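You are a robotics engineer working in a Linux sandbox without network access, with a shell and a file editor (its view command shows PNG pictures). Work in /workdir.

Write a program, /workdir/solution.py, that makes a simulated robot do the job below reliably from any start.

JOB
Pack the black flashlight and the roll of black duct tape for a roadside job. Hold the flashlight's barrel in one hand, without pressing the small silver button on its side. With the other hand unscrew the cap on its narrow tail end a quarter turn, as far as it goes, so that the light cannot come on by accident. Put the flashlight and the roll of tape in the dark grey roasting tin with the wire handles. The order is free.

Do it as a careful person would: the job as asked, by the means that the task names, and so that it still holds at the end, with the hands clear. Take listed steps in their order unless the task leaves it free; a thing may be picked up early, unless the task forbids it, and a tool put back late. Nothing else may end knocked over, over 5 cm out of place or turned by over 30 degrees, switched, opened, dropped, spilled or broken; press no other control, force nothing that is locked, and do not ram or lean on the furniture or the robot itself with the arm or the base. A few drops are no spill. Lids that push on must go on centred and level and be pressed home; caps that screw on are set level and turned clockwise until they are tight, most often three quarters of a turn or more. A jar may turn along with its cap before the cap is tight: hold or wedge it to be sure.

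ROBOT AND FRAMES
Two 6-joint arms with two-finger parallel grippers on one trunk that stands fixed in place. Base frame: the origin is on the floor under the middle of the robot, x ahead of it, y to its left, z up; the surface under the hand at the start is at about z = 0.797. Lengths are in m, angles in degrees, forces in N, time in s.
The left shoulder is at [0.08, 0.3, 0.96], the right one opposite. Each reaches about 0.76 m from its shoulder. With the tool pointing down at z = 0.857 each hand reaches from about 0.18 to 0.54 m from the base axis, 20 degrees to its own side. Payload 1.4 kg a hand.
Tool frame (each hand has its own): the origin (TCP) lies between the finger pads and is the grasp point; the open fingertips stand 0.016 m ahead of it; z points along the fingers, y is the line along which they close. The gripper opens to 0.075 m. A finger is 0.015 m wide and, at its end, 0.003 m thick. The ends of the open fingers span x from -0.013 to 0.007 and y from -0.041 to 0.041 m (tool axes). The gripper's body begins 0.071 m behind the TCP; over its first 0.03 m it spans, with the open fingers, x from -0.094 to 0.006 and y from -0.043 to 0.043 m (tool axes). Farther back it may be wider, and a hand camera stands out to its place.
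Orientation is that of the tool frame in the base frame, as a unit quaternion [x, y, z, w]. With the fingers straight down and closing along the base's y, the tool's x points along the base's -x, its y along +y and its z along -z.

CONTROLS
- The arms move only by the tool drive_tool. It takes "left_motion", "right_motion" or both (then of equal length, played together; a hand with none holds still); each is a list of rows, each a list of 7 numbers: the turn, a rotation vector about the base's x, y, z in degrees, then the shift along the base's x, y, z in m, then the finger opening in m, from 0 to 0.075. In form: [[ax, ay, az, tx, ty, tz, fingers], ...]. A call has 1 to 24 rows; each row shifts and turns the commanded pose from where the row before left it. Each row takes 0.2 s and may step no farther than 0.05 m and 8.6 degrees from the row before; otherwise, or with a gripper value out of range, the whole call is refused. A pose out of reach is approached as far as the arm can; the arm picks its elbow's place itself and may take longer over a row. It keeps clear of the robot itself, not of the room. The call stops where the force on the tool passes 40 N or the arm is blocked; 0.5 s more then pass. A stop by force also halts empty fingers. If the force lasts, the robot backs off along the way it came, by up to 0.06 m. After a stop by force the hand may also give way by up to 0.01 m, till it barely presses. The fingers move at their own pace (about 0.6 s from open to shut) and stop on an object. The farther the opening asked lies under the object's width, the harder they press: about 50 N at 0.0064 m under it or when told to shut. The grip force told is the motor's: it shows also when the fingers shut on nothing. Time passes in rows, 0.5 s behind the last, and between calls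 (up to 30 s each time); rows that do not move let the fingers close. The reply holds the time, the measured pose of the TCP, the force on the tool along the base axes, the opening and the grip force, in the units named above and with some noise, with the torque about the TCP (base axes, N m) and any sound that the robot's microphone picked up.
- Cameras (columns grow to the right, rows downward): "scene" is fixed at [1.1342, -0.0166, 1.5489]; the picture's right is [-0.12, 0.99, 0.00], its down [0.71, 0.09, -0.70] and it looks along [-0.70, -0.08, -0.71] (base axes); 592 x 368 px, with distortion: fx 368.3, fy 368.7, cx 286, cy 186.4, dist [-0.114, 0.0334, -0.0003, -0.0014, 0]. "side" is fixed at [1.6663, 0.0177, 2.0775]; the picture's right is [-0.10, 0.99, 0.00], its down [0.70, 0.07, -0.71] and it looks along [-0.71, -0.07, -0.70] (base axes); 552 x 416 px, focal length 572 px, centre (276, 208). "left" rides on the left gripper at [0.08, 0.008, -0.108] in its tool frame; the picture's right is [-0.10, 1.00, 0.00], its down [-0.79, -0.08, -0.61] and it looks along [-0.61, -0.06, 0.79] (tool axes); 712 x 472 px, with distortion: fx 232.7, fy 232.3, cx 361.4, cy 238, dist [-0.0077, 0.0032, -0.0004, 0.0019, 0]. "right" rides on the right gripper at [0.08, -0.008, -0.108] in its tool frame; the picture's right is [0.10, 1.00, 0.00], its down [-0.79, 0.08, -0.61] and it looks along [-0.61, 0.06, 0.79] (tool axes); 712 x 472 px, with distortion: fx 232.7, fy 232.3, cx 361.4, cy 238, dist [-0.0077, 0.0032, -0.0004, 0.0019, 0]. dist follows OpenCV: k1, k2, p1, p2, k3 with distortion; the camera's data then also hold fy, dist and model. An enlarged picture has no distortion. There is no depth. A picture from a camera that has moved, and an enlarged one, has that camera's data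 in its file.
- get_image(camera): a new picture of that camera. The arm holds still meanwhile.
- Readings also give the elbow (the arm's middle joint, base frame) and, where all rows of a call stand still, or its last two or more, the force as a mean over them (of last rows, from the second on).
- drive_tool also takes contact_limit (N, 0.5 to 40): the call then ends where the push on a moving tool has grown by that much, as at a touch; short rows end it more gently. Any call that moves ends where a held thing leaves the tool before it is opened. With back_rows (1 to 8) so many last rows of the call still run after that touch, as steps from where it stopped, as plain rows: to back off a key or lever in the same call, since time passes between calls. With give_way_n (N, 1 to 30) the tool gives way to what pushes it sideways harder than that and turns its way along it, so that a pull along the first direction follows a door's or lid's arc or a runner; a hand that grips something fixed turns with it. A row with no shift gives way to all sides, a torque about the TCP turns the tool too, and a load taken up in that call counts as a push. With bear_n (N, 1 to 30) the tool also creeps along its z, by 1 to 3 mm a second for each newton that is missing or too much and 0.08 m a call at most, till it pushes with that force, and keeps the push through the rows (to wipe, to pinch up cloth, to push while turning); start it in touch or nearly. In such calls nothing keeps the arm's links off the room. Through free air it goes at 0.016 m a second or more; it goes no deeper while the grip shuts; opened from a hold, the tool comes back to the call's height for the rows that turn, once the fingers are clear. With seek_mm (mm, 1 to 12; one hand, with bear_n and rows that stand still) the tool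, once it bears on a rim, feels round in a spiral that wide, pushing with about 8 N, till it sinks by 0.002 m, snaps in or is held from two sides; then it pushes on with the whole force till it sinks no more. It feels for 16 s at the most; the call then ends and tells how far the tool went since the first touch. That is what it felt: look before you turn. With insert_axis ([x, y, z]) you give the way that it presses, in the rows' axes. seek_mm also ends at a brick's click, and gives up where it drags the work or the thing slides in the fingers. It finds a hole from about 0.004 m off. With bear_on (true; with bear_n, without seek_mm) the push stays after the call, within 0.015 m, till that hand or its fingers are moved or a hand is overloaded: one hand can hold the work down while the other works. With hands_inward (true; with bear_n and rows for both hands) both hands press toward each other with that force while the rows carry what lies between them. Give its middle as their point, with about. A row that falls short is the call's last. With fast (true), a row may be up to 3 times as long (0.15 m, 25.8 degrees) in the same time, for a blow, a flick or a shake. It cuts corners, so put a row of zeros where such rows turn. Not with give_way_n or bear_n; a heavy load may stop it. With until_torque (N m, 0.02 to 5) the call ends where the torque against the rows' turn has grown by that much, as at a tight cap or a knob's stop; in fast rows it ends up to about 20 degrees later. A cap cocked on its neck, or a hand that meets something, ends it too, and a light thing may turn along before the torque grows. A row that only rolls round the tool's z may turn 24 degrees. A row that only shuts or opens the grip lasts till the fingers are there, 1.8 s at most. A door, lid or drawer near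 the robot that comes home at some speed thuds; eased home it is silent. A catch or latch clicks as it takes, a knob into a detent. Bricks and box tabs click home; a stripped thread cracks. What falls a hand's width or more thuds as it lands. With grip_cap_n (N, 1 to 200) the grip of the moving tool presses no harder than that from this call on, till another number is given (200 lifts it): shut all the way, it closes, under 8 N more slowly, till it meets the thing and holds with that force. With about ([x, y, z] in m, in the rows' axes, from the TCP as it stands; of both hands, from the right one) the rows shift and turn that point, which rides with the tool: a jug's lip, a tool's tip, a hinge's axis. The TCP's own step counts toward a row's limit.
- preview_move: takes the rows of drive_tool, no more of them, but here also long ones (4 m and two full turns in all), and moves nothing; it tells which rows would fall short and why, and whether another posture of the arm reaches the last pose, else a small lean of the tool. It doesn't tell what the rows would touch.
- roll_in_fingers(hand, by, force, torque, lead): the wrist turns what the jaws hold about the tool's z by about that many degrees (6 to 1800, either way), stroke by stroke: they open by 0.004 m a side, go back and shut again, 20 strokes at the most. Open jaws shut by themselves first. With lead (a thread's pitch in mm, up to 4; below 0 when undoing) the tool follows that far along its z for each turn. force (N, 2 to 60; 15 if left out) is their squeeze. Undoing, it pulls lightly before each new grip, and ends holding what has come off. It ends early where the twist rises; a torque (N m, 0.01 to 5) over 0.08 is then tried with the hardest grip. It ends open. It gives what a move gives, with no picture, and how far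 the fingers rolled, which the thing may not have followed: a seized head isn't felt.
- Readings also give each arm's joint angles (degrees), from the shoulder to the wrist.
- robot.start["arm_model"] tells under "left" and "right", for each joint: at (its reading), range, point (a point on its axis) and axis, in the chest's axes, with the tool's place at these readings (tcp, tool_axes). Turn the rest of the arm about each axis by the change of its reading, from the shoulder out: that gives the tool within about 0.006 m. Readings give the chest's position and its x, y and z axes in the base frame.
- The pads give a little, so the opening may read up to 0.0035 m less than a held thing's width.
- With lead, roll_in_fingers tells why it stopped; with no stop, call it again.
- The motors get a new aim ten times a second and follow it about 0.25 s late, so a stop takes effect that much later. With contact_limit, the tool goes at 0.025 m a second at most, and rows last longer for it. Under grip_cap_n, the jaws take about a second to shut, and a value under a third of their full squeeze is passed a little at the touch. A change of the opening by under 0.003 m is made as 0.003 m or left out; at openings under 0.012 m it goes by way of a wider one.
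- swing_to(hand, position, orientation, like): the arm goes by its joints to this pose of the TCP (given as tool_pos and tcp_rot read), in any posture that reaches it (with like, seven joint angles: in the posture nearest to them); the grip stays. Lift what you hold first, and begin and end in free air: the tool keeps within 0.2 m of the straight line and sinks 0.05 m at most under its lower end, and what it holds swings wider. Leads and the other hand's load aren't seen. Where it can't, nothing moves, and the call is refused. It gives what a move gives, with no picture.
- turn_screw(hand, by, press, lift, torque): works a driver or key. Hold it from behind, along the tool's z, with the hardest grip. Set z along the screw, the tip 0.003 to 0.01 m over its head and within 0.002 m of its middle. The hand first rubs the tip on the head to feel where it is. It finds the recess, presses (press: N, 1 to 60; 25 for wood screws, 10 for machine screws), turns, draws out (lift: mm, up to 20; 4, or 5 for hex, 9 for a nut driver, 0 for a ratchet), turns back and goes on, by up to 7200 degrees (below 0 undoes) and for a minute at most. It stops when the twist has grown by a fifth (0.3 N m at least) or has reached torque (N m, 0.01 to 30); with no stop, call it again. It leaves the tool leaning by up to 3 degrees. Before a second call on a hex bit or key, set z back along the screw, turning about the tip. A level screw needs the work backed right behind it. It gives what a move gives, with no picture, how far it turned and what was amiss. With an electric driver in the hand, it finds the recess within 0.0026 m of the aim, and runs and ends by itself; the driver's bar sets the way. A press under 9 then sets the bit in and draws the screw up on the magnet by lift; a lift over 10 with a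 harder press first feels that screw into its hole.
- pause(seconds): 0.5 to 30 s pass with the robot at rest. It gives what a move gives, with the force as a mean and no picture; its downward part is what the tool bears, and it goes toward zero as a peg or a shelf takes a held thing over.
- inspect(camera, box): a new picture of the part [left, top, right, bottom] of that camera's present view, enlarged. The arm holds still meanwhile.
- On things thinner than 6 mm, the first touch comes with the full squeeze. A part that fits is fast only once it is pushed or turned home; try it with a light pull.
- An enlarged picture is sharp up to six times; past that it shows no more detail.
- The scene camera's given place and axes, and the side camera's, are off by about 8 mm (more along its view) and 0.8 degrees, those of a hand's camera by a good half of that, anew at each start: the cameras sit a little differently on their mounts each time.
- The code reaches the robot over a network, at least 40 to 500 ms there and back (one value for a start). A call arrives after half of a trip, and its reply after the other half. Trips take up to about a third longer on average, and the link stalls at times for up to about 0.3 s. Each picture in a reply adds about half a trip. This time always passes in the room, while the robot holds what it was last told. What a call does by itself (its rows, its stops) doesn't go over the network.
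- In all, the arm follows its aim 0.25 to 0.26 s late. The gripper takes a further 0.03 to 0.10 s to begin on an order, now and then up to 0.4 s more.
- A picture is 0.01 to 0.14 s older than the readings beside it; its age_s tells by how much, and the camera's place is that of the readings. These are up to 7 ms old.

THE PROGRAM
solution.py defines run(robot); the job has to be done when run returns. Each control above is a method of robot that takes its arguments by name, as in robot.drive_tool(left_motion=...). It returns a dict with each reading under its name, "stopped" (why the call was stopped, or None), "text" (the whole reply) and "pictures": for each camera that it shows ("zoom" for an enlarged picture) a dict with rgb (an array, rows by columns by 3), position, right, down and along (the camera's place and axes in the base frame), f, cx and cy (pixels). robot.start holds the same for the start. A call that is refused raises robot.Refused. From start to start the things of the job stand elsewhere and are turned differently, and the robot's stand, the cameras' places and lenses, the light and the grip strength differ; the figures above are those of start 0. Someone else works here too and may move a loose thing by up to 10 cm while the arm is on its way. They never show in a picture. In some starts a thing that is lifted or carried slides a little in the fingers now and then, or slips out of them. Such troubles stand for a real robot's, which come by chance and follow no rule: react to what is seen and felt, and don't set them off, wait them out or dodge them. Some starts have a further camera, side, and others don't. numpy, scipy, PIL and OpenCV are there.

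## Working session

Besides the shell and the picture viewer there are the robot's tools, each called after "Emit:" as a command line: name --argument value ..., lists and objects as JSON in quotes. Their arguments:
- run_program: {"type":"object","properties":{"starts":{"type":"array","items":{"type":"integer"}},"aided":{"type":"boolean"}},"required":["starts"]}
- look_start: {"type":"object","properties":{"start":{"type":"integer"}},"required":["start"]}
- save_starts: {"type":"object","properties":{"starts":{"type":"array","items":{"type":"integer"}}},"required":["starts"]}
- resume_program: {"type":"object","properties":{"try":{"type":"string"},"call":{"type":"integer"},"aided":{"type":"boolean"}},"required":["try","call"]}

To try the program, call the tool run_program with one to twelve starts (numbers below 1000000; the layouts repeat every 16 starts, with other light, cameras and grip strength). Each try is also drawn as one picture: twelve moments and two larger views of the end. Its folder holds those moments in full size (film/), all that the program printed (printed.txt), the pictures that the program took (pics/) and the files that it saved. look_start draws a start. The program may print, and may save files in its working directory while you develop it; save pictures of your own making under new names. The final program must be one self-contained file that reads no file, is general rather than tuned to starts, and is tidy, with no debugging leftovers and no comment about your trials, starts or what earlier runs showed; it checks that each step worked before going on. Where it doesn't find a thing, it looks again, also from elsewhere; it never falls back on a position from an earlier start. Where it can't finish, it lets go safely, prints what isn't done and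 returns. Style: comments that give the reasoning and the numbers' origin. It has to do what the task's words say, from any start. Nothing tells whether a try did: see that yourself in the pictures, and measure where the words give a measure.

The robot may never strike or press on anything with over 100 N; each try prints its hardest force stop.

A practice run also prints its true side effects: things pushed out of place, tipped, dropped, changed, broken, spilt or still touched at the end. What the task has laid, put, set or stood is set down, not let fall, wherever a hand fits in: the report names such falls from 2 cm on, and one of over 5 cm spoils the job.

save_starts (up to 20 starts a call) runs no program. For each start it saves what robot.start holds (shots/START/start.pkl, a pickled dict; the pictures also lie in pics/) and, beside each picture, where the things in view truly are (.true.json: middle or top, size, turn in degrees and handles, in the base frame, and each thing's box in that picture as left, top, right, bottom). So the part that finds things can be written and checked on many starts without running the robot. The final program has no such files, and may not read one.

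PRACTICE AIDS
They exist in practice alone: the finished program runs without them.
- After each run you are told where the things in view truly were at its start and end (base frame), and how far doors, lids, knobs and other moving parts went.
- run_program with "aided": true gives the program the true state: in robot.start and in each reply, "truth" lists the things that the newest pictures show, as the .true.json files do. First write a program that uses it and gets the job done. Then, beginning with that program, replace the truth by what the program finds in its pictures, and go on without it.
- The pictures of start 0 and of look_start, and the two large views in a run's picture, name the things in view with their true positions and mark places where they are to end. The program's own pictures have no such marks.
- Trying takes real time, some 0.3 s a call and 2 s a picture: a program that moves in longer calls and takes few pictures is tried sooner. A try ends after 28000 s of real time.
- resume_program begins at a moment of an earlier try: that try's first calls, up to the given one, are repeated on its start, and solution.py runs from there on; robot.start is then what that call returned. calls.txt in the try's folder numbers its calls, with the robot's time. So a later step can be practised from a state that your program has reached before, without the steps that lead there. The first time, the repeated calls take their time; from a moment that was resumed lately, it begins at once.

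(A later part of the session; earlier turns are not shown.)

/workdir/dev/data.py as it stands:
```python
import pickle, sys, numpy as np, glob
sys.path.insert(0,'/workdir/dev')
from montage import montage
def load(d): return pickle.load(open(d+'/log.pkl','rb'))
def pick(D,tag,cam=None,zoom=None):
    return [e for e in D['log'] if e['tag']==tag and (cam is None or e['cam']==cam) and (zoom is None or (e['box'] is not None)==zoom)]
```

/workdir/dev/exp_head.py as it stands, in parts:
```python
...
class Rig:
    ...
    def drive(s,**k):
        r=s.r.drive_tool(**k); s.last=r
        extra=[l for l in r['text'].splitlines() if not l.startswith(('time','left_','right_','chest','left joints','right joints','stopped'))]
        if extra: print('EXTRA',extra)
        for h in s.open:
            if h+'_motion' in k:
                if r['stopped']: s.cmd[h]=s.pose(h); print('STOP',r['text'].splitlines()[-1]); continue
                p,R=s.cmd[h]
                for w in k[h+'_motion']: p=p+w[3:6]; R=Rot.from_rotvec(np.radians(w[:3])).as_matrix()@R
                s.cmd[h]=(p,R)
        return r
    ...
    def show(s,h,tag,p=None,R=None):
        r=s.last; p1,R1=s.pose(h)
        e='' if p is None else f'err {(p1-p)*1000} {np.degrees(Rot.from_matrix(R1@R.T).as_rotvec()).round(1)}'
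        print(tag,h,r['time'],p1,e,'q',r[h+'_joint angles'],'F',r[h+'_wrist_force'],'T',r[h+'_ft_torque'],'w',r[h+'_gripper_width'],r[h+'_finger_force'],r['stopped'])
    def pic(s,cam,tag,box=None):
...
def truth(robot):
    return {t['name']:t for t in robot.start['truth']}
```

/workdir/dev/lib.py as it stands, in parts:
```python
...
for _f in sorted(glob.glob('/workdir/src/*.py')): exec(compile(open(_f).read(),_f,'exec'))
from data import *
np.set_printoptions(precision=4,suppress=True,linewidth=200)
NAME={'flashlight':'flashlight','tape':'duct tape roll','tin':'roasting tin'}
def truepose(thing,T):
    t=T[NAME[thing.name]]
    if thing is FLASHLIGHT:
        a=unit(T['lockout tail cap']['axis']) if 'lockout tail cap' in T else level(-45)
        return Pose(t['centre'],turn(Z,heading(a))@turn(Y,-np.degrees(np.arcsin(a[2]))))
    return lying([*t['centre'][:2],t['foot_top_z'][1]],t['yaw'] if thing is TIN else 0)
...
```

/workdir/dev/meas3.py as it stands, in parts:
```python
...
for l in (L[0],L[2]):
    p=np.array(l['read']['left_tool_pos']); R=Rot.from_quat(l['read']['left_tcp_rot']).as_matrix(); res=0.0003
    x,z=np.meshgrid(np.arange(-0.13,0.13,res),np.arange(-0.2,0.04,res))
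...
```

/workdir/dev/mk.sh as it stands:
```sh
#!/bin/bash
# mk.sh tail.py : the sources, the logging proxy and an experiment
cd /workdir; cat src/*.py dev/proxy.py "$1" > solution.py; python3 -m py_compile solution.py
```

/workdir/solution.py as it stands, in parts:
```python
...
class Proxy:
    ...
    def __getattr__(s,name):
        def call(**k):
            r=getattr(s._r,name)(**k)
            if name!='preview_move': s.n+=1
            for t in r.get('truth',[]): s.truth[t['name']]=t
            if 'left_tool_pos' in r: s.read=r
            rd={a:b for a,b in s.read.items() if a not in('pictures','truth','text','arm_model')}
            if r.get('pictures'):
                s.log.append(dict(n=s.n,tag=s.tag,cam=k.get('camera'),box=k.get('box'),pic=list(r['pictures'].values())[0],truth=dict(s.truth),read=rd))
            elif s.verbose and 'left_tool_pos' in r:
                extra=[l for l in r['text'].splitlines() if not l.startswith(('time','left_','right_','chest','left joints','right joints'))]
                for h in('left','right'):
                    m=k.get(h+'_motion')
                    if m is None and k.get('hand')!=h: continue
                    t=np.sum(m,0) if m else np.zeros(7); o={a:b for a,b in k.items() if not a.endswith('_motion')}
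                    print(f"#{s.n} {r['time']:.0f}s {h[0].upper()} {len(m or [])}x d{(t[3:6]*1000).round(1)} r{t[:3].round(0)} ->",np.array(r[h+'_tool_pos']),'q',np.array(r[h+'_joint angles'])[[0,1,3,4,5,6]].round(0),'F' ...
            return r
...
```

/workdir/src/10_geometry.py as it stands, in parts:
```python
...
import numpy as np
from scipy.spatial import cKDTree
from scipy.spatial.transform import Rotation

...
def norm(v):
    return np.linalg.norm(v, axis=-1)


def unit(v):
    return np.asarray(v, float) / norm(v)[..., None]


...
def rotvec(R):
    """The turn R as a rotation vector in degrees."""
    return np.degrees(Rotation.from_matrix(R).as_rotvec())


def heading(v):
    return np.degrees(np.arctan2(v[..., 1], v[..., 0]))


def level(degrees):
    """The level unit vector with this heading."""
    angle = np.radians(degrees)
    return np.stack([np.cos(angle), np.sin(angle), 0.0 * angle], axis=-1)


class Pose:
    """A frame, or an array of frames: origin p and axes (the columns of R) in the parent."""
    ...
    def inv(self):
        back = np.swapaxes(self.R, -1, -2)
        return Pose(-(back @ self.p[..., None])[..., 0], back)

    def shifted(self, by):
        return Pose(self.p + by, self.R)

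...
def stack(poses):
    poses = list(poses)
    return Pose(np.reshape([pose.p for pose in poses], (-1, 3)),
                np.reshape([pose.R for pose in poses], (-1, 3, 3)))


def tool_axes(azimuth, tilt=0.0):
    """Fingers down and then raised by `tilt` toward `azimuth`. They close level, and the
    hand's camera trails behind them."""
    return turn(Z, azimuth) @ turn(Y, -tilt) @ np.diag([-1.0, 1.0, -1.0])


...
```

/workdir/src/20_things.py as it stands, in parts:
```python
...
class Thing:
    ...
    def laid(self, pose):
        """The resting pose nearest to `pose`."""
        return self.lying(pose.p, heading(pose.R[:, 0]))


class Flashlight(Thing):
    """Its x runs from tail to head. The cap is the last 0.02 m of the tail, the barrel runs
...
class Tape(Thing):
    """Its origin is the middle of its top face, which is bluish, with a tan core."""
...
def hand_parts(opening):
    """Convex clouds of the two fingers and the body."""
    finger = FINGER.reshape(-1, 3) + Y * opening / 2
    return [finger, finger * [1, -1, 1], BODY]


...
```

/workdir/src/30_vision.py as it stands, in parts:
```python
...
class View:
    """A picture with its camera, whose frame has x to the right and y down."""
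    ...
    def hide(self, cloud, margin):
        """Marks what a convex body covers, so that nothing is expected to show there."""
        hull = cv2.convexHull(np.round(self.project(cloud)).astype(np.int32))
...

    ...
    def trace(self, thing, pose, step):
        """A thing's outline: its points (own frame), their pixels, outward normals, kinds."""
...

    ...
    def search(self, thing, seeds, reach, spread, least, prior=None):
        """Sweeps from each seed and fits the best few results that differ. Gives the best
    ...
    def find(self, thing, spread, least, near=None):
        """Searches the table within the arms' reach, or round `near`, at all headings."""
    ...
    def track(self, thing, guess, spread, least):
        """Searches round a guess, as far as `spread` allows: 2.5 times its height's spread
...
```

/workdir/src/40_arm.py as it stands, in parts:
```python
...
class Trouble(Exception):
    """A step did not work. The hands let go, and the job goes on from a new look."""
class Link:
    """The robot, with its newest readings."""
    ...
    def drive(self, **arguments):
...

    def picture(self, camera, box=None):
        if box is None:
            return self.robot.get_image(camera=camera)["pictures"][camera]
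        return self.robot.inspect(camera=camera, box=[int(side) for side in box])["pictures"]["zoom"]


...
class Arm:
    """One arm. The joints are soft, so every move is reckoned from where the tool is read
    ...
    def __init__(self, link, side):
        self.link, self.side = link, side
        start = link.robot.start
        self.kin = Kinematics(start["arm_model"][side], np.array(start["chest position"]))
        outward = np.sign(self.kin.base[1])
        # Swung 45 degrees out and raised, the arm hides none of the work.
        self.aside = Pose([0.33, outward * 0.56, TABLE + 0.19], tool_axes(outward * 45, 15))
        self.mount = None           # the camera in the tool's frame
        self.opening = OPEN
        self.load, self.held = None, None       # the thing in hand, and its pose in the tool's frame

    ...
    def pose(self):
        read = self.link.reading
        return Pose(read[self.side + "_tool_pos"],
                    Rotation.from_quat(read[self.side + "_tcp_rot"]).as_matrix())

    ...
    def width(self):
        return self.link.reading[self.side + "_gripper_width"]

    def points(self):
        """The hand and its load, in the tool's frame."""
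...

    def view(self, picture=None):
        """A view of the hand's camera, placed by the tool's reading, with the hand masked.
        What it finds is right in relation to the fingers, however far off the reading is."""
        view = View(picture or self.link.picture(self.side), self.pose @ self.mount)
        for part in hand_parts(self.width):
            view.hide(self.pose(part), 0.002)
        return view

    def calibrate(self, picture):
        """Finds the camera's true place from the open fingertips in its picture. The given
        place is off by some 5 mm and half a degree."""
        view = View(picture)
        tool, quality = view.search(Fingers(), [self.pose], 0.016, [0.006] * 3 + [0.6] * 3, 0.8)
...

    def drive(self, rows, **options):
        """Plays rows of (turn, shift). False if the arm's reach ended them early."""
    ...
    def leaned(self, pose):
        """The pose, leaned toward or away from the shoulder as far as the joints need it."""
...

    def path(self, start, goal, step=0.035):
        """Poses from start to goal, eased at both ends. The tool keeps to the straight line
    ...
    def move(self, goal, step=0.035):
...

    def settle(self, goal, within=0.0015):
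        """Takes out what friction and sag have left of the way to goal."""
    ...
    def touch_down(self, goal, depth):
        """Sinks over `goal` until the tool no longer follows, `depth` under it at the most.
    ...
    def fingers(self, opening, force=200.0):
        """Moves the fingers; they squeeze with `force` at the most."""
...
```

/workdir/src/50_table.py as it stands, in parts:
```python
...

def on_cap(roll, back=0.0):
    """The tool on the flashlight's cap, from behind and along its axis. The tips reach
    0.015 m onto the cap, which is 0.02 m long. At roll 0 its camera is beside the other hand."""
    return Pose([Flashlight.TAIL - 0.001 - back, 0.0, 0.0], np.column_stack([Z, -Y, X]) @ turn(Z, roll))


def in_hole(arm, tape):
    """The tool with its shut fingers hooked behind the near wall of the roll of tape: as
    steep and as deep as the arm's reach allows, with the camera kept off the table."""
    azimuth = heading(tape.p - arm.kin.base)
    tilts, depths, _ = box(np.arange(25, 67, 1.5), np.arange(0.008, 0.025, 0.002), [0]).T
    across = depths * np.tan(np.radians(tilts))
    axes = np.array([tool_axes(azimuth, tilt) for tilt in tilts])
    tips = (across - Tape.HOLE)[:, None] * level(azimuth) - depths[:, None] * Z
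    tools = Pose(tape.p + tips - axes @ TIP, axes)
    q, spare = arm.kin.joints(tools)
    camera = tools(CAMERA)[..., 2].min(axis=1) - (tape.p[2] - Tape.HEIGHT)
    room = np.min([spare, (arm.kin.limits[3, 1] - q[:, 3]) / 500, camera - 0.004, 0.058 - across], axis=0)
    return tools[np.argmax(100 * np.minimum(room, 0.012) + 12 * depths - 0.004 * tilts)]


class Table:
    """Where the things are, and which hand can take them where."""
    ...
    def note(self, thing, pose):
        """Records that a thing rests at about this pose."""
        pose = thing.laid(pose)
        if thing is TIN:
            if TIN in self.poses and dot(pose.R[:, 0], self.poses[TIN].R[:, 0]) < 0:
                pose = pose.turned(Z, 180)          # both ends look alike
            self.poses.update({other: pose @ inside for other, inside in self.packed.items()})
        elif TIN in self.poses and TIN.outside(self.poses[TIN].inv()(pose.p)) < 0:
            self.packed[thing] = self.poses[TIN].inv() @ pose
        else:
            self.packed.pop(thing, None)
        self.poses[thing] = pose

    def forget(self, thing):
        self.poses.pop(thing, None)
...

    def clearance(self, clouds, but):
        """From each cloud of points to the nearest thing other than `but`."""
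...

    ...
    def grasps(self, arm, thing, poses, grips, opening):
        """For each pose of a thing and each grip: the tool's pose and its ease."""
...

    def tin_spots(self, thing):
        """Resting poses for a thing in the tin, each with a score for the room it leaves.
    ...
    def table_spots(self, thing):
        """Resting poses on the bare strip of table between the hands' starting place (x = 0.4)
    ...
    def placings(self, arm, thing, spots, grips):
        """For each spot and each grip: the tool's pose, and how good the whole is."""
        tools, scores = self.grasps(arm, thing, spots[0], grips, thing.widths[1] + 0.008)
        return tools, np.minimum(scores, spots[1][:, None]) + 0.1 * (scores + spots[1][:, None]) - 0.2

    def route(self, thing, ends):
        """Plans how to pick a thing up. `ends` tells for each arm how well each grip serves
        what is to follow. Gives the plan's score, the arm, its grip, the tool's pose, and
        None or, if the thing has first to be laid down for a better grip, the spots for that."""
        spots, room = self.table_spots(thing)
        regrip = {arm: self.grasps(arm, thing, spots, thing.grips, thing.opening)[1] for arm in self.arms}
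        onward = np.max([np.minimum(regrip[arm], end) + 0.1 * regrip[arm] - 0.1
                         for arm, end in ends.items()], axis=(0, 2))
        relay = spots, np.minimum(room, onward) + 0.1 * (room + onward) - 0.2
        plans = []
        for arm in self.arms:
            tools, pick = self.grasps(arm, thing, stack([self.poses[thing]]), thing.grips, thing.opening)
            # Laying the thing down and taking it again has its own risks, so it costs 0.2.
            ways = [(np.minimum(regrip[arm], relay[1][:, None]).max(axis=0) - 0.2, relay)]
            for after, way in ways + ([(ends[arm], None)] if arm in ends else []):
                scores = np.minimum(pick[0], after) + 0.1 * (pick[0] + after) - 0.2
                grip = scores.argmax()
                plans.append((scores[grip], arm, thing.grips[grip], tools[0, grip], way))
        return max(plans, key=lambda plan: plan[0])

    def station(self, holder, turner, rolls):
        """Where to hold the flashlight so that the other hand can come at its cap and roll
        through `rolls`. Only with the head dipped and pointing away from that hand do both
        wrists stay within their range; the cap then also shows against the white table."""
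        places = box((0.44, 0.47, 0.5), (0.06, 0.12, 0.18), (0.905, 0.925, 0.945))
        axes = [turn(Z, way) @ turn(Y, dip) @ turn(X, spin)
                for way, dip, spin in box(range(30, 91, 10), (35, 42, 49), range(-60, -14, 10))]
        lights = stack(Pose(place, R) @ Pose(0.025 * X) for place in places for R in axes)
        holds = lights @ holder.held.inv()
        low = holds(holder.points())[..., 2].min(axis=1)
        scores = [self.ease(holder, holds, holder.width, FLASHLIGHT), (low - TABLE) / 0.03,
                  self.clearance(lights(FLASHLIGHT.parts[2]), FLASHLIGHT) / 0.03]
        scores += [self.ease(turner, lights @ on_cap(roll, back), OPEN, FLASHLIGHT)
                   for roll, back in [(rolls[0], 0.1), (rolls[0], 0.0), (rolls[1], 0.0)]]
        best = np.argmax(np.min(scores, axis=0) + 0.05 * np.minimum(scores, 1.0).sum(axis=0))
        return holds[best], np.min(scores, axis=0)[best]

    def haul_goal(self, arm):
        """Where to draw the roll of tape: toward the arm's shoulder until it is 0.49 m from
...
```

```bash
cd /workdir && python3 - <<'E'
import re
p='src/50_table.py'; s=open(p).read()
a=s.index('    def route(self'); b=s.index('    def station(self')
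s=s[:a]+'''    def route(self, thing, serves):
        """Plans how to get a thing into a hand for what is to follow; serves(arm, grips) tells
        how well each grip will do for that. Gives the plan's score, the arm, the tool's pose
        for picking the thing up (if it is not held yet), and the spots where it has first to
        be laid down for another grip (None if that is not needed)."""
        spots, room = self.table_spots(thing)
        onward = [both(self.grasps(arm, thing, spots, thing.grips, thing.opening)[1],
                       serves(arm, thing.grips)).max(axis=1) for arm in self.arms]
        relay, plans = (spots, both(room, np.max(onward, axis=0))), []
        for arm in [arm for arm in self.arms if arm.load is thing] or self.arms:
            if arm.load is thing:
                grips, tools, pick = stack([arm.held.inv()]), [None], np.ones(1)
            else:
                grips = thing.grips
                tools, pick = (found[0] for found in self.grasps(
                    arm, thing, stack([self.poses[thing]]), grips, thing.opening))
            # Laying the thing down and taking it again has its own risks, so it scores less.
            relayed = 0.7 * self.placings(arm, thing, relay, grips)[1].max(axis=0)
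            for after, way in ((serves(arm, grips), None), (relayed, relay)):
                scores = both(pick, after)
                plans.append((scores.max(), arm, tools[scores.argmax()], way))
        return max(plans, key=lambda plan: plan[0])

'''+s[b:]
s=s.replace("return tools, np.minimum(scores, spots[1][:, None]) + 0.1 * (scores + spots[1][:, None]) - 0.2","return tools, both(scores, spots[1][:, None])")
s=s.replace('''def on_cap(roll''','''def both(a, b):
    """The score for two things that both have to work: the worse one counts most."""
    return np.minimum(a, b) * (0.8 + 0.2 * np.clip(np.maximum(a, b), 0.0, 1.0))


def on_cap(roll''',1)
s=s.replace('''def in_hole(arm''','''def frees_cap(grips):
    """Rates grips on the flashlight by how well they leave the cap to the other hand: on the
    barrel's middle, the fingers' wide side toward the head, and little tilted."""
    along, tilt = grips.p[:, 0], np.degrees(np.arcsin(grips.R[:, 0, 2]))
    return np.min([(along + 0.042) / 0.012, (-0.008 - along) / 0.008, (24 - tilt) / 14,
                   (tilt + 20) / 14, -grips.R[:, 0, 0] * 1.1, np.ones(len(along))], axis=0)


def in_hole(arm''',1)
open(p,'w').write(s)

p='src/40_arm.py'; s=open(p).read()
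s=s.replace('''        for part in hand_parts(self.width):
            view.hide(self.pose(part), 0.002)
        return view
''','''        for part in hand_parts(self.width):
            view.hide(self.pose(part), 0.002)
        return view

    def raised(self, pose, height):
        """The pose, lifted until hand and load are at least this high over the table."""
        return pose.shifted(Z * max(0.0, TABLE + height - pose(self.points())[:, 2].min()))
''')
open(p,'w').write(s)
E
cat > src/60_job.py <<'E'


# ----------------------------------------------------------------- the job

# How far a thing may lie from where it is expected (m along, degrees about its own axes).
ANYWHERE = [0.05, 0.05, 0.006, 0.5, 0.5, 20]      # in a fixed camera
ROUGHLY = [0.05, 0.05, 0.012, 3, 3, 20]           # in a hand's camera, at the first look
CLOSELY = [0.01, 0.01, 0.008, 2.5, 2.5, 5]        # after a short move of that hand
STRETCHED = [0.03, 0.03, 0.018, 4, 4, 5]          # the same at full reach, where the arm errs most
IN_HAND = {FLASHLIGHT: [0.008, 0.002, 0.004, 1, 8, 3], TAPE: [0.006, 0.003, 0.006, 4, 8, 4]}
FOUND = 0.55          # true fits have a quality of 0.6 to 1, chance fits of about 0.4


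class Job:
    def __init__(self, robot):
        self.link = Link(robot)
        self.arms = self.left, self.right = Arm(self.link, "left"), Arm(self.link, "right")
        self.table = Table(self.arms)
        self.pictures = robot.start["pictures"]
        self.bias = {camera: np.zeros(3) for camera in ("scene", "side") if camera in self.pictures}
        self.unscrewed = False

    # ---- seeing

    def prepare(self):
        """Calibrates the cameras and finds the things."""
        unsure = [arm for arm in self.arms if not arm.calibrate(self.pictures[arm.side])]
        views = [arm.view(self.pictures[arm.side]) for arm in self.arms]
        for arm in self.arms:
            self.park(arm)
        for arm in unsure:
            arm.calibrate(self.link.picture(arm.side, (250, 175, 470, 321)))    # round the tips
        self.search_fixed("scene")
        # A fixed camera sees everything shifted alike, by up to 0.04 m. The hands' first
        # pictures are better, so what they show of the same things tells that shift.
        shifts = []
        for view, (thing, pose) in itertools.product(views, self.table.poses.items()):
            if norm(pose.p - view.pose.p) < 0.36:
                seen, quality = view.track(thing, pose, [0.05, 0.05, 0.016, 3, 3, 10], 0.7)
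                if quality > 0.65:
                    shifts.append((seen.p - pose.p) * [1, 1, 0])
        if shifts:
            self.bias["scene"] = np.median(shifts, axis=0)
            for thing, pose in list(self.table.poses.items()):
                self.table.note(thing, pose.shifted(self.bias["scene"]))

    def missing(self):
        return [thing for thing in (TIN, FLASHLIGHT, TAPE) if thing not in self.table.poses
                and all(arm.load is not thing for arm in self.arms)]

    def search_fixed(self, camera):
        for arm in self.arms:
            self.park(arm)
        view = View(self.link.picture(camera))
        for thing in self.missing():
            pose, quality = view.find(thing, ANYWHERE, 0.7)
            if quality > FOUND:
                self.table.note(thing, pose.shifted(self.bias[camera]))

    def search_by_hand(self, arm, y):
        """Looks over the table from above its near edge."""
        place = np.array([0.42, y, TABLE + 0.16])
        self.travel(arm, Pose(place, tool_axes(heading(place - arm.kin.base) / 2, 8)))
        view = self.view(arm)
        for thing in self.missing():
            pose, quality = view.find(thing, ROUGHLY, 0.7)
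            if quality > FOUND + 0.1:
                self.table.note(thing, pose)

    def survey(self, hands_first):
        """Looks for what is missing, from one place after another."""
        fixed = [(self.search_fixed, camera) for camera in self.bias]
        hands = [(self.search_by_hand, arm, share * arm.kin.base[1])
                 for share in (0.5, 1.2) for arm in self.arms]
        for search, *where in hands + fixed if hands_first else fixed + hands:
            if self.missing():
                search(*where)

    def view(self, arm):
        """A view of a hand's camera. It first tells how the load now sits in the fingers,
        which is then masked."""
        view = arm.view()
        if arm.load:
            pose, quality = view.track(arm.load, arm.pose @ arm.held, IN_HAND[arm.load], 0.4)
            if quality > FOUND:
                arm.held = arm.pose.inv() @ pose
            for part in arm.load.parts:
                view.hide((arm.pose @ arm.held)(part), 0.003)
        return view

    def spot(self, view, thing, guess, spread):
        """A thing's pose near the guess or, as someone may have moved it, within 0.1 m of
        that. None if it isn't there."""
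        fits = [view.track(thing, guess, spread, 0.45)]
        if fits[0][1] < 0.72:
            pose, quality = view.find(thing, ROUGHLY, 0.55, near=guess.p)
            fits.append((pose, quality - 0.05))
        pose, quality = max(fits, key=lambda fit: fit[1])
        return pose if quality > FOUND else None

    def look(self, arm, thing, guess, spread, view=None):
        pose = self.spot(view or self.view(arm), thing, guess, spread)
        if pose is None:
            self.table.forget(thing)
            raise Trouble("the %s hand's camera does not show the %s" % (arm.side, thing.name))
        self.table.note(thing, pose)
        return pose

    # ---- moving

    def travel(self, arm, goal):
        """Up, across and down. The other arm is out of the way unless it holds something."""
        for other in self.arms:
            if other is not arm and not other.load:
                self.park(other)
        self.cross(arm, goal)

    def cross(self, arm, goal):
        """A load stays low where nothing is in its way. The tin and the tape are 0.05 m high."""
        for height in (0.04, 0.085) if arm.load and self.table.poses else (0.1,):
            stops = [arm.leaned(arm.raised(pose, height)) for pose in (arm.pose, goal)]
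            swept = stack(arm.path(*stops))(arm.points())
            if height > 0.05 or self.table.clearance(swept, arm.load).min() > 0.03:
                break
        for stop in stops + [goal]:
            if apart(arm.pose, stop) > 0.008:
                arm.move(stop)

    def park(self, arm):
        """With a load the hand stays low and over the table."""
        goal = arm.aside
        if arm.load:
            goal = Pose([0.48, 1.3 * arm.kin.base[1], TABLE + 0.12], tool_axes(0, 10))
        if apart(arm.pose, goal) > 0.04:
            self.cross(arm, goal)

    # ---- picking up and laying down

    def pick(self, arm, thing, tool):
        """Takes a thing with the tool at about this pose, unless it turns out to lie elsewhere."""
        seen = self.table.poses[thing]
        grip = seen.inv() @ tool
        self.travel(arm, tool.shifted(0.09 * Z))
        arm.fingers(thing.opening)
        for spread, height in ((ROUGHLY, 0.045), (CLOSELY, 0.0), (CLOSELY, 0.0)):
            expected, seen = seen, self.look(arm, thing, seen, spread)
            if apart(thing.laid(seen) @ grip, thing.laid(expected) @ grip) > 0.03:
                return
            goal = (seen @ grip).shifted(height * Z)
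            if apart(arm.pose, goal) > 0.008:
                arm.move(goal, 0.015)
            arm.settle(goal)
        arm.fingers(0.0)
        if not thing.widths[0] < arm.width < thing.widths[1]:
            self.table.forget(thing)
            raise Trouble("the fingers did not close on the %s" % thing.name)
        held = arm.pose.inv() @ seen
        # Closing has centred it between the fingers.
        arm.load, arm.held = thing, held.shifted(-Y * held(grip.p)[1])
        self.table.forget(thing)
        arm.move(arm.raised(arm.pose, 0.04), 0.015)
        self.view(arm)

    def lay(self, arm, spots=None):
        """Sets the load down on the best of these spots on the table, or else in the tin."""
        thing, table = arm.load, self.table
        for _ in range(3):
            poses, room = spots or table.tin_spots(thing)
            tools, scores = table.placings(arm, thing, (poses, room), stack([arm.held.inv()]))
            if scores.max() <= 0:
                raise Trouble("there is no place for the %s" % thing.name)
            tool, tin = tools[scores.argmax(), 0], table.poses[TIN]
            target = tool @ arm.held
            self.travel(arm, tool.shifted(Z * (0.045 if spots else 0.085)))
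            view = self.view(arm)
            if spots:
                seen = self.spot(view, TIN, tin, ROUGHLY)
                if seen and table.note(TIN, seen) > 0.03:
                    return
                break
            seen = self.look(arm, TIN, tin, ROUGHLY, view)
            if apart(table.poses[TIN], tin) < 0.025:
                target = seen @ tin.inv() @ target
                break
        else:
            raise Trouble("the tin does not stay in one place")
        goal = target @ arm.held.inv()
        arm.settle(Pose([*goal.p[:2], arm.pose.p[2]], goal.R))
        arm.move(goal.shifted(0.015 * Z), 0.012)
        arm.settle(goal.shifted(0.012 * Z))
        touched = arm.touch_down(goal, 0.03)
        if not touched or arm.pose.p[2] > goal.p[2] + 0.018:
            raise Trouble("the %s did not come to rest where it should" % thing.name)
        self.release(arm)

    def release(self, arm):
        """Opens just enough, lifts the hand away and looks where the thing has come to lie."""
        thing, pose = arm.load, arm.pose @ arm.held
        arm.load = None
        arm.fingers(arm.width + 0.016)
        arm.move(arm.pose.shifted(0.09 * Z), 0.02)
        view = self.view(arm)
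        tin = self.spot(view, TIN, self.table.poses[TIN], ROUGHLY)
        if tin:
            self.table.note(TIN, tin)
        self.look(arm, thing, thing.laid(pose), ROUGHLY, view)

    def haul(self):
        """The roll of tape lies too far off for a grip. The shut fingers reach into its hole
        and draw it nearer, in short steps, with a look after each."""
        tape = self.table.poses[TAPE]
        arm = min(self.arms, key=lambda arm: norm(tape.p - arm.kin.base))
        self.travel(arm, in_hole(arm, tape).shifted(0.1 * Z - 0.05 * unit(tape.p - arm.kin.base)))
        arm.fingers(0.0)
        tape = self.look(arm, TAPE, tape, STRETCHED)
        goal = self.table.haul_goal(arm)
        for _ in range(24):
            hook, tip = in_hole(arm, tape), tape.inv()(arm.pose(TIP))
            miss, way = hook.p - arm.pose.p, (goal - tape.p) * [1, 1, 0]
            if tip[2] < -0.003 and norm(tip[:2]) < Tape.HOLE:
                if norm(way) < 0.015:
                    break
                tape = tape.shifted(unit(way) * min(0.04, norm(way)))
                arm.move(in_hole(arm, tape), 0.012)
            else:
                # Come down by halves: at this reach the arm's error changes by the centimetre.
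                height = 0.0 if norm(miss) < 0.035 and norm(miss[:2]) < 0.012 else max(0.025, -miss[2] - 0.03)
                arm.move(hook.shifted(height * Z), 0.015)
            tape = self.look(arm, TAPE, tape, STRETCHED)
        else:
            raise Trouble("the tape does not follow the fingers")
        arm.move(arm.pose.shifted(0.012 * level(heading(tape.p - arm.pose.p))), 0.015)
        arm.move(arm.pose.shifted(0.07 * Z), 0.02)

    def fetch(self, thing, serves):
        """Gets a thing into a hand, in a grip that serves what is to follow. Gives that arm."""
        for _ in range(10):
            score, arm, tool, relay = self.table.route(thing, serves)
            if tool and thing is TAPE and score < 0.3 and self.table.poses[TAPE].p[0] > 0.57:
                self.haul()
            elif score <= 0:
                raise Trouble("no hand can take the %s where it has to go" % thing.name)
            elif tool:
                self.pick(arm, thing, tool)
            elif relay:
                self.lay(arm, relay)
            else:
                return arm
        raise Trouble("no good grip on the %s was got" % thing.name)

    # ---- the steps

    def unscrew(self):
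        holder, turner = self.left, self.right
        first, last = -45, -105
        self.fetch(FLASHLIGHT, lambda arm, grips: frees_cap(grips) - 2.0 * (arm is turner))
        station, score = self.table.station(holder, turner, (first, last))
        if score <= 0:
            raise Trouble("there is no place where both hands reach the flashlight")
        self.travel(holder, station)
        holder.settle(station, 0.004)
        self.view(holder)
        model = Flashlight([holder.held.inv()(part) for part in hand_parts(holder.width)])
        seen = holder.pose @ holder.held
        self.cross(turner, seen @ on_cap(first, 0.11))
        turner.fingers(0.05)

        def close_in(seen, spread, back):
            seen, quality = turner.view().track(model, seen, spread, 0.5)
            if quality < FOUND:
                raise Trouble("the cap is not to be seen")
            goal = seen @ on_cap(first, back)
            if apart(turner.pose, goal) > 0.008:
                turner.move(goal, 0.015)
            turner.settle(goal)
            return seen

        seen = close_in(seen, [0.02, 0.02, 0.016, 4, 5, 5], 0.06)
        for back in (0.028, 0.0, 0.0):
            seen = close_in(seen, CLOSELY, back)
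        self.twist(turner, seen, first, last, close_in)
        turner.move(turner.pose @ Pose(-0.06 * Z), 0.02)
        self.unscrewed = True
        self.park(turner)
        self.view(holder)

    def pack(self, thing):
        for _ in range(3):
            spots = self.table.tin_spots(thing)
            arm = self.fetch(thing, lambda arm, grips: self.table.placings(arm, thing, spots, grips)[1].max(axis=0))
            self.lay(arm)
            if thing in self.table.packed:
                return
E
python3 - <<'E'
p='/workdir/src/10_geometry.py'; s=open(p).read()
s=s.replace('''def tool_axes(''','''def apart(a, b):
    """How far two poses differ, in m: a turn counts as the way of a point 0.1 m off its axis."""
    return norm(a.p - b.p) + 0.1 * np.radians(norm(rotvec(a.R @ b.R.T)))


def tool_axes(''',1)
s=s.replace("from scipy.spatial import cKDTree\n","")
open(p,'w').write(s)
p='/workdir/src/50_table.py'; s=open(p).read()
s=s.replace('''        """Records that a thing rests at about this pose."""
        pose = thing.laid(pose)
''','''        """Records that a thing rests at about this pose. Tells how much that changes."""
        pose = thing.laid(pose)
''').replace('''        self.poses[thing] = pose

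''','''        before, self.poses[thing] = self.poses.get(thing, pose), pose
        return apart(before, pose)

''')
open(p,'w').write(s)
E
sed -i 's/^from data import \*/from data import *\nfrom scipy.spatial import cKDTree/' dev/lib.py
cat > dev/proxy.py <<'E'


# ======== development only ========
import pickle as _pk, time as _tm, os as _os
np.set_printoptions(precision=4,suppress=True,linewidth=200)
_LOG=open('log.txt','w'); _os.makedirs('looks',exist_ok=True)
def log(*a): print(*a,file=_LOG,flush=True)
class Proxy:
    def __init__(s,robot):
        s._r=robot; s.start=robot.start; s.Refused=robot.Refused; s.log=[]; s.read=robot.start; s.tag=''; s.n=0; s.fits=[]
        s.truth={t['name']:t for t in robot.start.get('truth',[])}
        s.start0={k:v for k,v in robot.start.items() if k not in('text',)}
    def __getattr__(s,name):
        def call(**k):
            r=getattr(s._r,name)(**k)
            if name!='preview_move': s.n+=1
            for t in r.get('truth',[]): s.truth[t['name']]=t
            if 'left_tool_pos' in r: s.read=r
            rd={a:b for a,b in s.read.items() if a not in('pictures','truth','text','arm_model')}
            if r.get('pictures'):
                s.log.append(dict(n=s.n,tag=s.tag,cam=k.get('camera'),box=k.get('box'),pic=list(r['pictures'].values())[0],truth=dict(s.truth),read=rd))
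            elif 'left_tool_pos' in r:
                extra=[l for l in r['text'].splitlines() if not l.startswith(('time','left_','right_','chest','left joints','right joints'))]
                for h in('left','right'):
                    m=k.get(h+'_motion')
                    if m is None and k.get('hand')!=h: continue
                    t=np.sum(m,0) if m else np.zeros(7); o={a:b for a,b in k.items() if not a.endswith('_motion')}
                    cap=s.truth.get('lockout tail cap',{}).get('now') if s.tag=='twist' else ''
                    log(f"  #{s.n} {r['time']:.0f}s {h[0].upper()} {len(m or [])}x d{(t[3:6]*1000).round().astype(int)} r{t[:3].round().astype(int)} ->",(np.array(r[h+'_tool_pos'])*1000).round(1),'q',np.array(r[h+'_joint angles'])[[0,1,3,4,5,6]].round().astype(int),'F',np.array(r[h+'_wrist_force']).round().astype(int),'T',r[h+'_ft_torque'],'w',r[h+'_gripper_width'],round(r[h+'_finger_force']),o or '',extra or '',cap)
            return r
        return call
    def save(s): _pk.dump(dict(start=s.start0,log=s.log,fits=s.fits),open('log.pkl','wb'))
_P=[None]
_vi=View.__init__
def _init(self,picture,pose=None):
    _vi(self,picture,pose); self.rgb=picture['rgb']; self.n=_P[0].n; self.im=None
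View.__init__=_init
def _wrapv(name):
    f=getattr(View,name)
    def g(self,thing,*a,**k):
        t0=_tm.process_time(); pose,q=f(self,thing,*a,**k)
        txt='%s #%d %s q=%.2f %.1fs'%(name,self.n,thing.name,q,_tm.process_time()-t0)
        _P[0].fits.append(dict(n=self.n,how=name,thing=thing.name,q=q,cam=(self.pose.p,self.pose.R),pose=pose and (pose.p,pose.R),guess=(a[0].p,a[0].R) if name=='track' else None,args=a[1:] if name=='track' else a,covers=getattr(thing,'covers',None),shown=np.packbits(self.shown)))
        if pose is not None:
            txt+=' p%s h%.0f'%((pose.p*1000).round().astype(int),heading(pose.R[:,0]))
            if name=='track': d=a[0].inv()@pose; txt+=' off%s rot%s'%(((pose.p-a[0].p)*1000).round(1),rotvec(d.R).round(1))
            t=_P[0].truth.get({'flashlight':'flashlight','tape':'duct tape roll','tin':'roasting tin'}[thing.name])
            if t: txt+=' true%s'%(np.array(t['centre'])*1000).round().astype(int)+(' y%.0f'%t['yaw'] if thing is TIN else '')
            if self.im is None: self.im=self.rgb.copy()
            m=self.shown==0; im=self.im
            for p in self.trace(thing,pose,0.004)[1]:
                if np.abs(p).max()<3000: cv2.circle(im,tuple(int(round(v)) for v in p*8),7,(0,255,0) if q>0.55 else (255,0,0),-1,cv2.LINE_AA,3)
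            im=im.copy(); im[m]=(im[m]*0.8+np.array([30,0,30])).astype(np.uint8)
            cv2.putText(im,'#%d %s %.2f'%(self.n,thing.name,q),(5,20),0,0.6,(255,255,0),2); cv2.imwrite('looks/%03d.jpg'%self.n,im[...,::-1])
        log(' ',txt); return pose,q
    setattr(View,name,g)
_wrapv('track'); _wrapv('find')
def _wrapj(name):
    f=getattr(Job,name)
    def g(self,*a,**k):
        _P[0].tag=name; log('==',name,*[getattr(x,'name',getattr(x,'side','')) for x in a],'#%d'%_P[0].n); return f(self,*a,**k)
    setattr(Job,name,g)
for _n in('pick','lay','release','haul','unscrew','twist','survey','recover','pack','check'):
    if hasattr(Job,_n): _wrapj(_n)
_rt=Table.route
def _route(self,thing,serves):
    r=_rt(self,thing,serves); log('-- route',thing.name,'%.2f'%r[0],r[1].side,'pick' if r[2] else 'held','relay' if r[3] else 'direct',r[1].load and ('held',(r[1].held.inv().p*1000).round(1),rotvec(r[1].held.inv().R@tool_axes(0).T).round(0))); return r
Table.route=_route
E
cat > dev/e4.py <<'E'
def twist(self,turner,seen,first,last,close_in):
    P=_P[0]; P.tag='twist'
    def cap(): P.get_image(camera='left'); log('   cap',P.truth['lockout tail cap'].get('now'), 'button',P.truth['flashlight button'].get('now'))
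    for stroke in range(3):
        turner.fingers(0.0,15.0); cap()
        for k in range(6):
            turner.drive([np.r_[-5*turner.pose.R[:,2],0,0,0]]*2)
            r=self.link.reading; log('   tz %.2f'%(np.array(r['right_ft_torque'])@turner.pose.R[:,2]),'roll %.1f'%rotvec((seen@on_cap(first)).R.T@turner.pose.R)[2]); cap()
        turner.fingers(0.045); cap()
        self.view(self.left)
        if stroke<2:
            turner.move(seen@on_cap(first)); seen=close_in(seen,CLOSELY,0.0)
Job.twist=twist
def run(robot):
    P=_P[0]=Proxy(robot)
    try:
        job=Job(P); job.prepare(); job.unscrew(); job.pack(FLASHLIGHT); job.pack(TAPE)
        for arm in job.arms: job.park(arm)
    except Trouble as t: print('TROUBLE',t); log('TROUBLE',t)
    finally: P.save()
E
dev/mk.sh dev/e4.py && python3 -c "import solution"; rm -rf looks log.txt
```

```text
(no output)
```

Emit:
run_program --starts '[0]' --aided true

```text
start 0: the program ran to its end; ended at 238 s after 175 calls; force stops 0; side effects: none; picture: runs/010_start0/film.png
truly, at the start (base frame, m): flashlight middle [0.472, 0.138, 0.814], turned 45.0 degrees; lockout tail cap middle [0.416, 0.194, 0.81], turned to 0.0 degrees (shut 0.0, open 90.0); roasting tin middle [0.485, -0.226, 0.822], turned 76.0 degrees; duct tape roll middle [0.751, 0.114, 0.824], turned -76.0 degrees; flashlight button middle [0.485, 0.125, 0.831], slid to -0.0 (shut 0.0, open 0.002); near left captive bolt middle [0.742, -0.327, 0.847], slid to -0.0 (shut 0.0, open 0.01); steel parts dish middle [0.74, 0.36, 0.818], turned -90.0 degrees; port gasket middle [0.781, -0.388, 0.869], turned -90.0 degrees; rail bolt middle [0.77, -0.447, 0.853], turned -90.0 degrees; trim clip tool middle [0.786, -0.052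, 0.813], turned -90.0 degrees; universal joint middle [0.805, -0.272, 0.807], turned 57.0 degrees; swivel drive middle [0.814, -0.286, 0.807], turned to 0.0 degrees (shut -10.0, open 115.0); sponge middle [0.71, 0.58, 0.813]; pliers handle middle [0.811, -0.216, 0.805], turned to -0.0 degrees (shut 0.0, open 22.0); hose pliers middle [0.822, -0.198, 0.805], turned -90.0 degrees; port gasket middle [0.834, -0.338, 0.869], turned -90.0 degrees
truly, at the end (base frame, m): flashlight middle [0.481, -0.29, 0.818], turned 36.0 degrees; lockout tail cap middle [0.434, -0.225, 0.814], turned to 0.0 degrees (shut 0.0, open 90.0); roasting tin middle [0.485, -0.226, 0.822], turned 76.0 degrees; duct tape roll middle [0.751, 0.114, 0.824], turned -76.0 degrees; trim clip tool middle [0.786, -0.052, 0.813], turned -90.0 degrees; steel parts dish middle [0.74, 0.36, 0.818], turned -90.0 degrees; 13 mm hex socket middle [0.857, -0.067, 0.813], turned 110.0 degrees; wire brush middle [0.875, 0.36, 0.817], turned -86.0 degrees; star-drive screw middle [0.853, -0.112, 0.806], turned -152.0 degrees; E6 star socket middle [0.951, -0.022, 0.809], turned 99.0 degrees; star-drive screw middle [0.842, -0.129, 0.806], turned -163.0 degrees; rusty hex screw middle [0.849, -0.139, 0.806], turned -172.0 degrees; E8 star socket middle [0.953, -0.065, 0.809], turned 102.0 degrees; flashlight button middle [0.491, -0.304, 0.835], slid to -0.0 (shut 0.0, open 0.002); rusty hex screw middle [0.856, -0.148, 0.806], turned -171.0 degrees; rusty hex screw middle [0.854, -0.16, 0.806], turned -176.0 degrees
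truly, parts that move: lockout tail cap turns from 0 (shut) to 90 (open) degrees: 0 at the start, 0 to 0 on the way, 0 at the end; flashlight button slides from 0 (shut) to 2 (open) mm: -0 at the start, -0 to -0 on the way, -0 at the end; near left captive bolt slides from 0 (shut) to 10 (open) mm: -0 at the start, -0 to -0 on the way, -0 at the end; swivel drive turns from -10 (shut) to 115 (open) degrees: 0 at the start, 0 to 0 on the way, 0 at the end; pliers handle turns from 0 (shut) to 22 (open) degrees: -0 at the start, -0 to -0 on the way, -0 at the end; near third captive bolt slides from 0 (shut) to 10 (open) mm: -0 at the start, -0 to -0 on the way, -0 at the end; near second captive bolt slides from 0 (shut) to 10 (open) mm: -0 at the start, -0 to -0 on the way, -0 at the end; far left captive bolt slides from 0 (shut) to 10 (open) mm: -0 at the start, -0 to -0 on the way, -0 at the end
TROUBLE the left hand's camera does not show the tape
```

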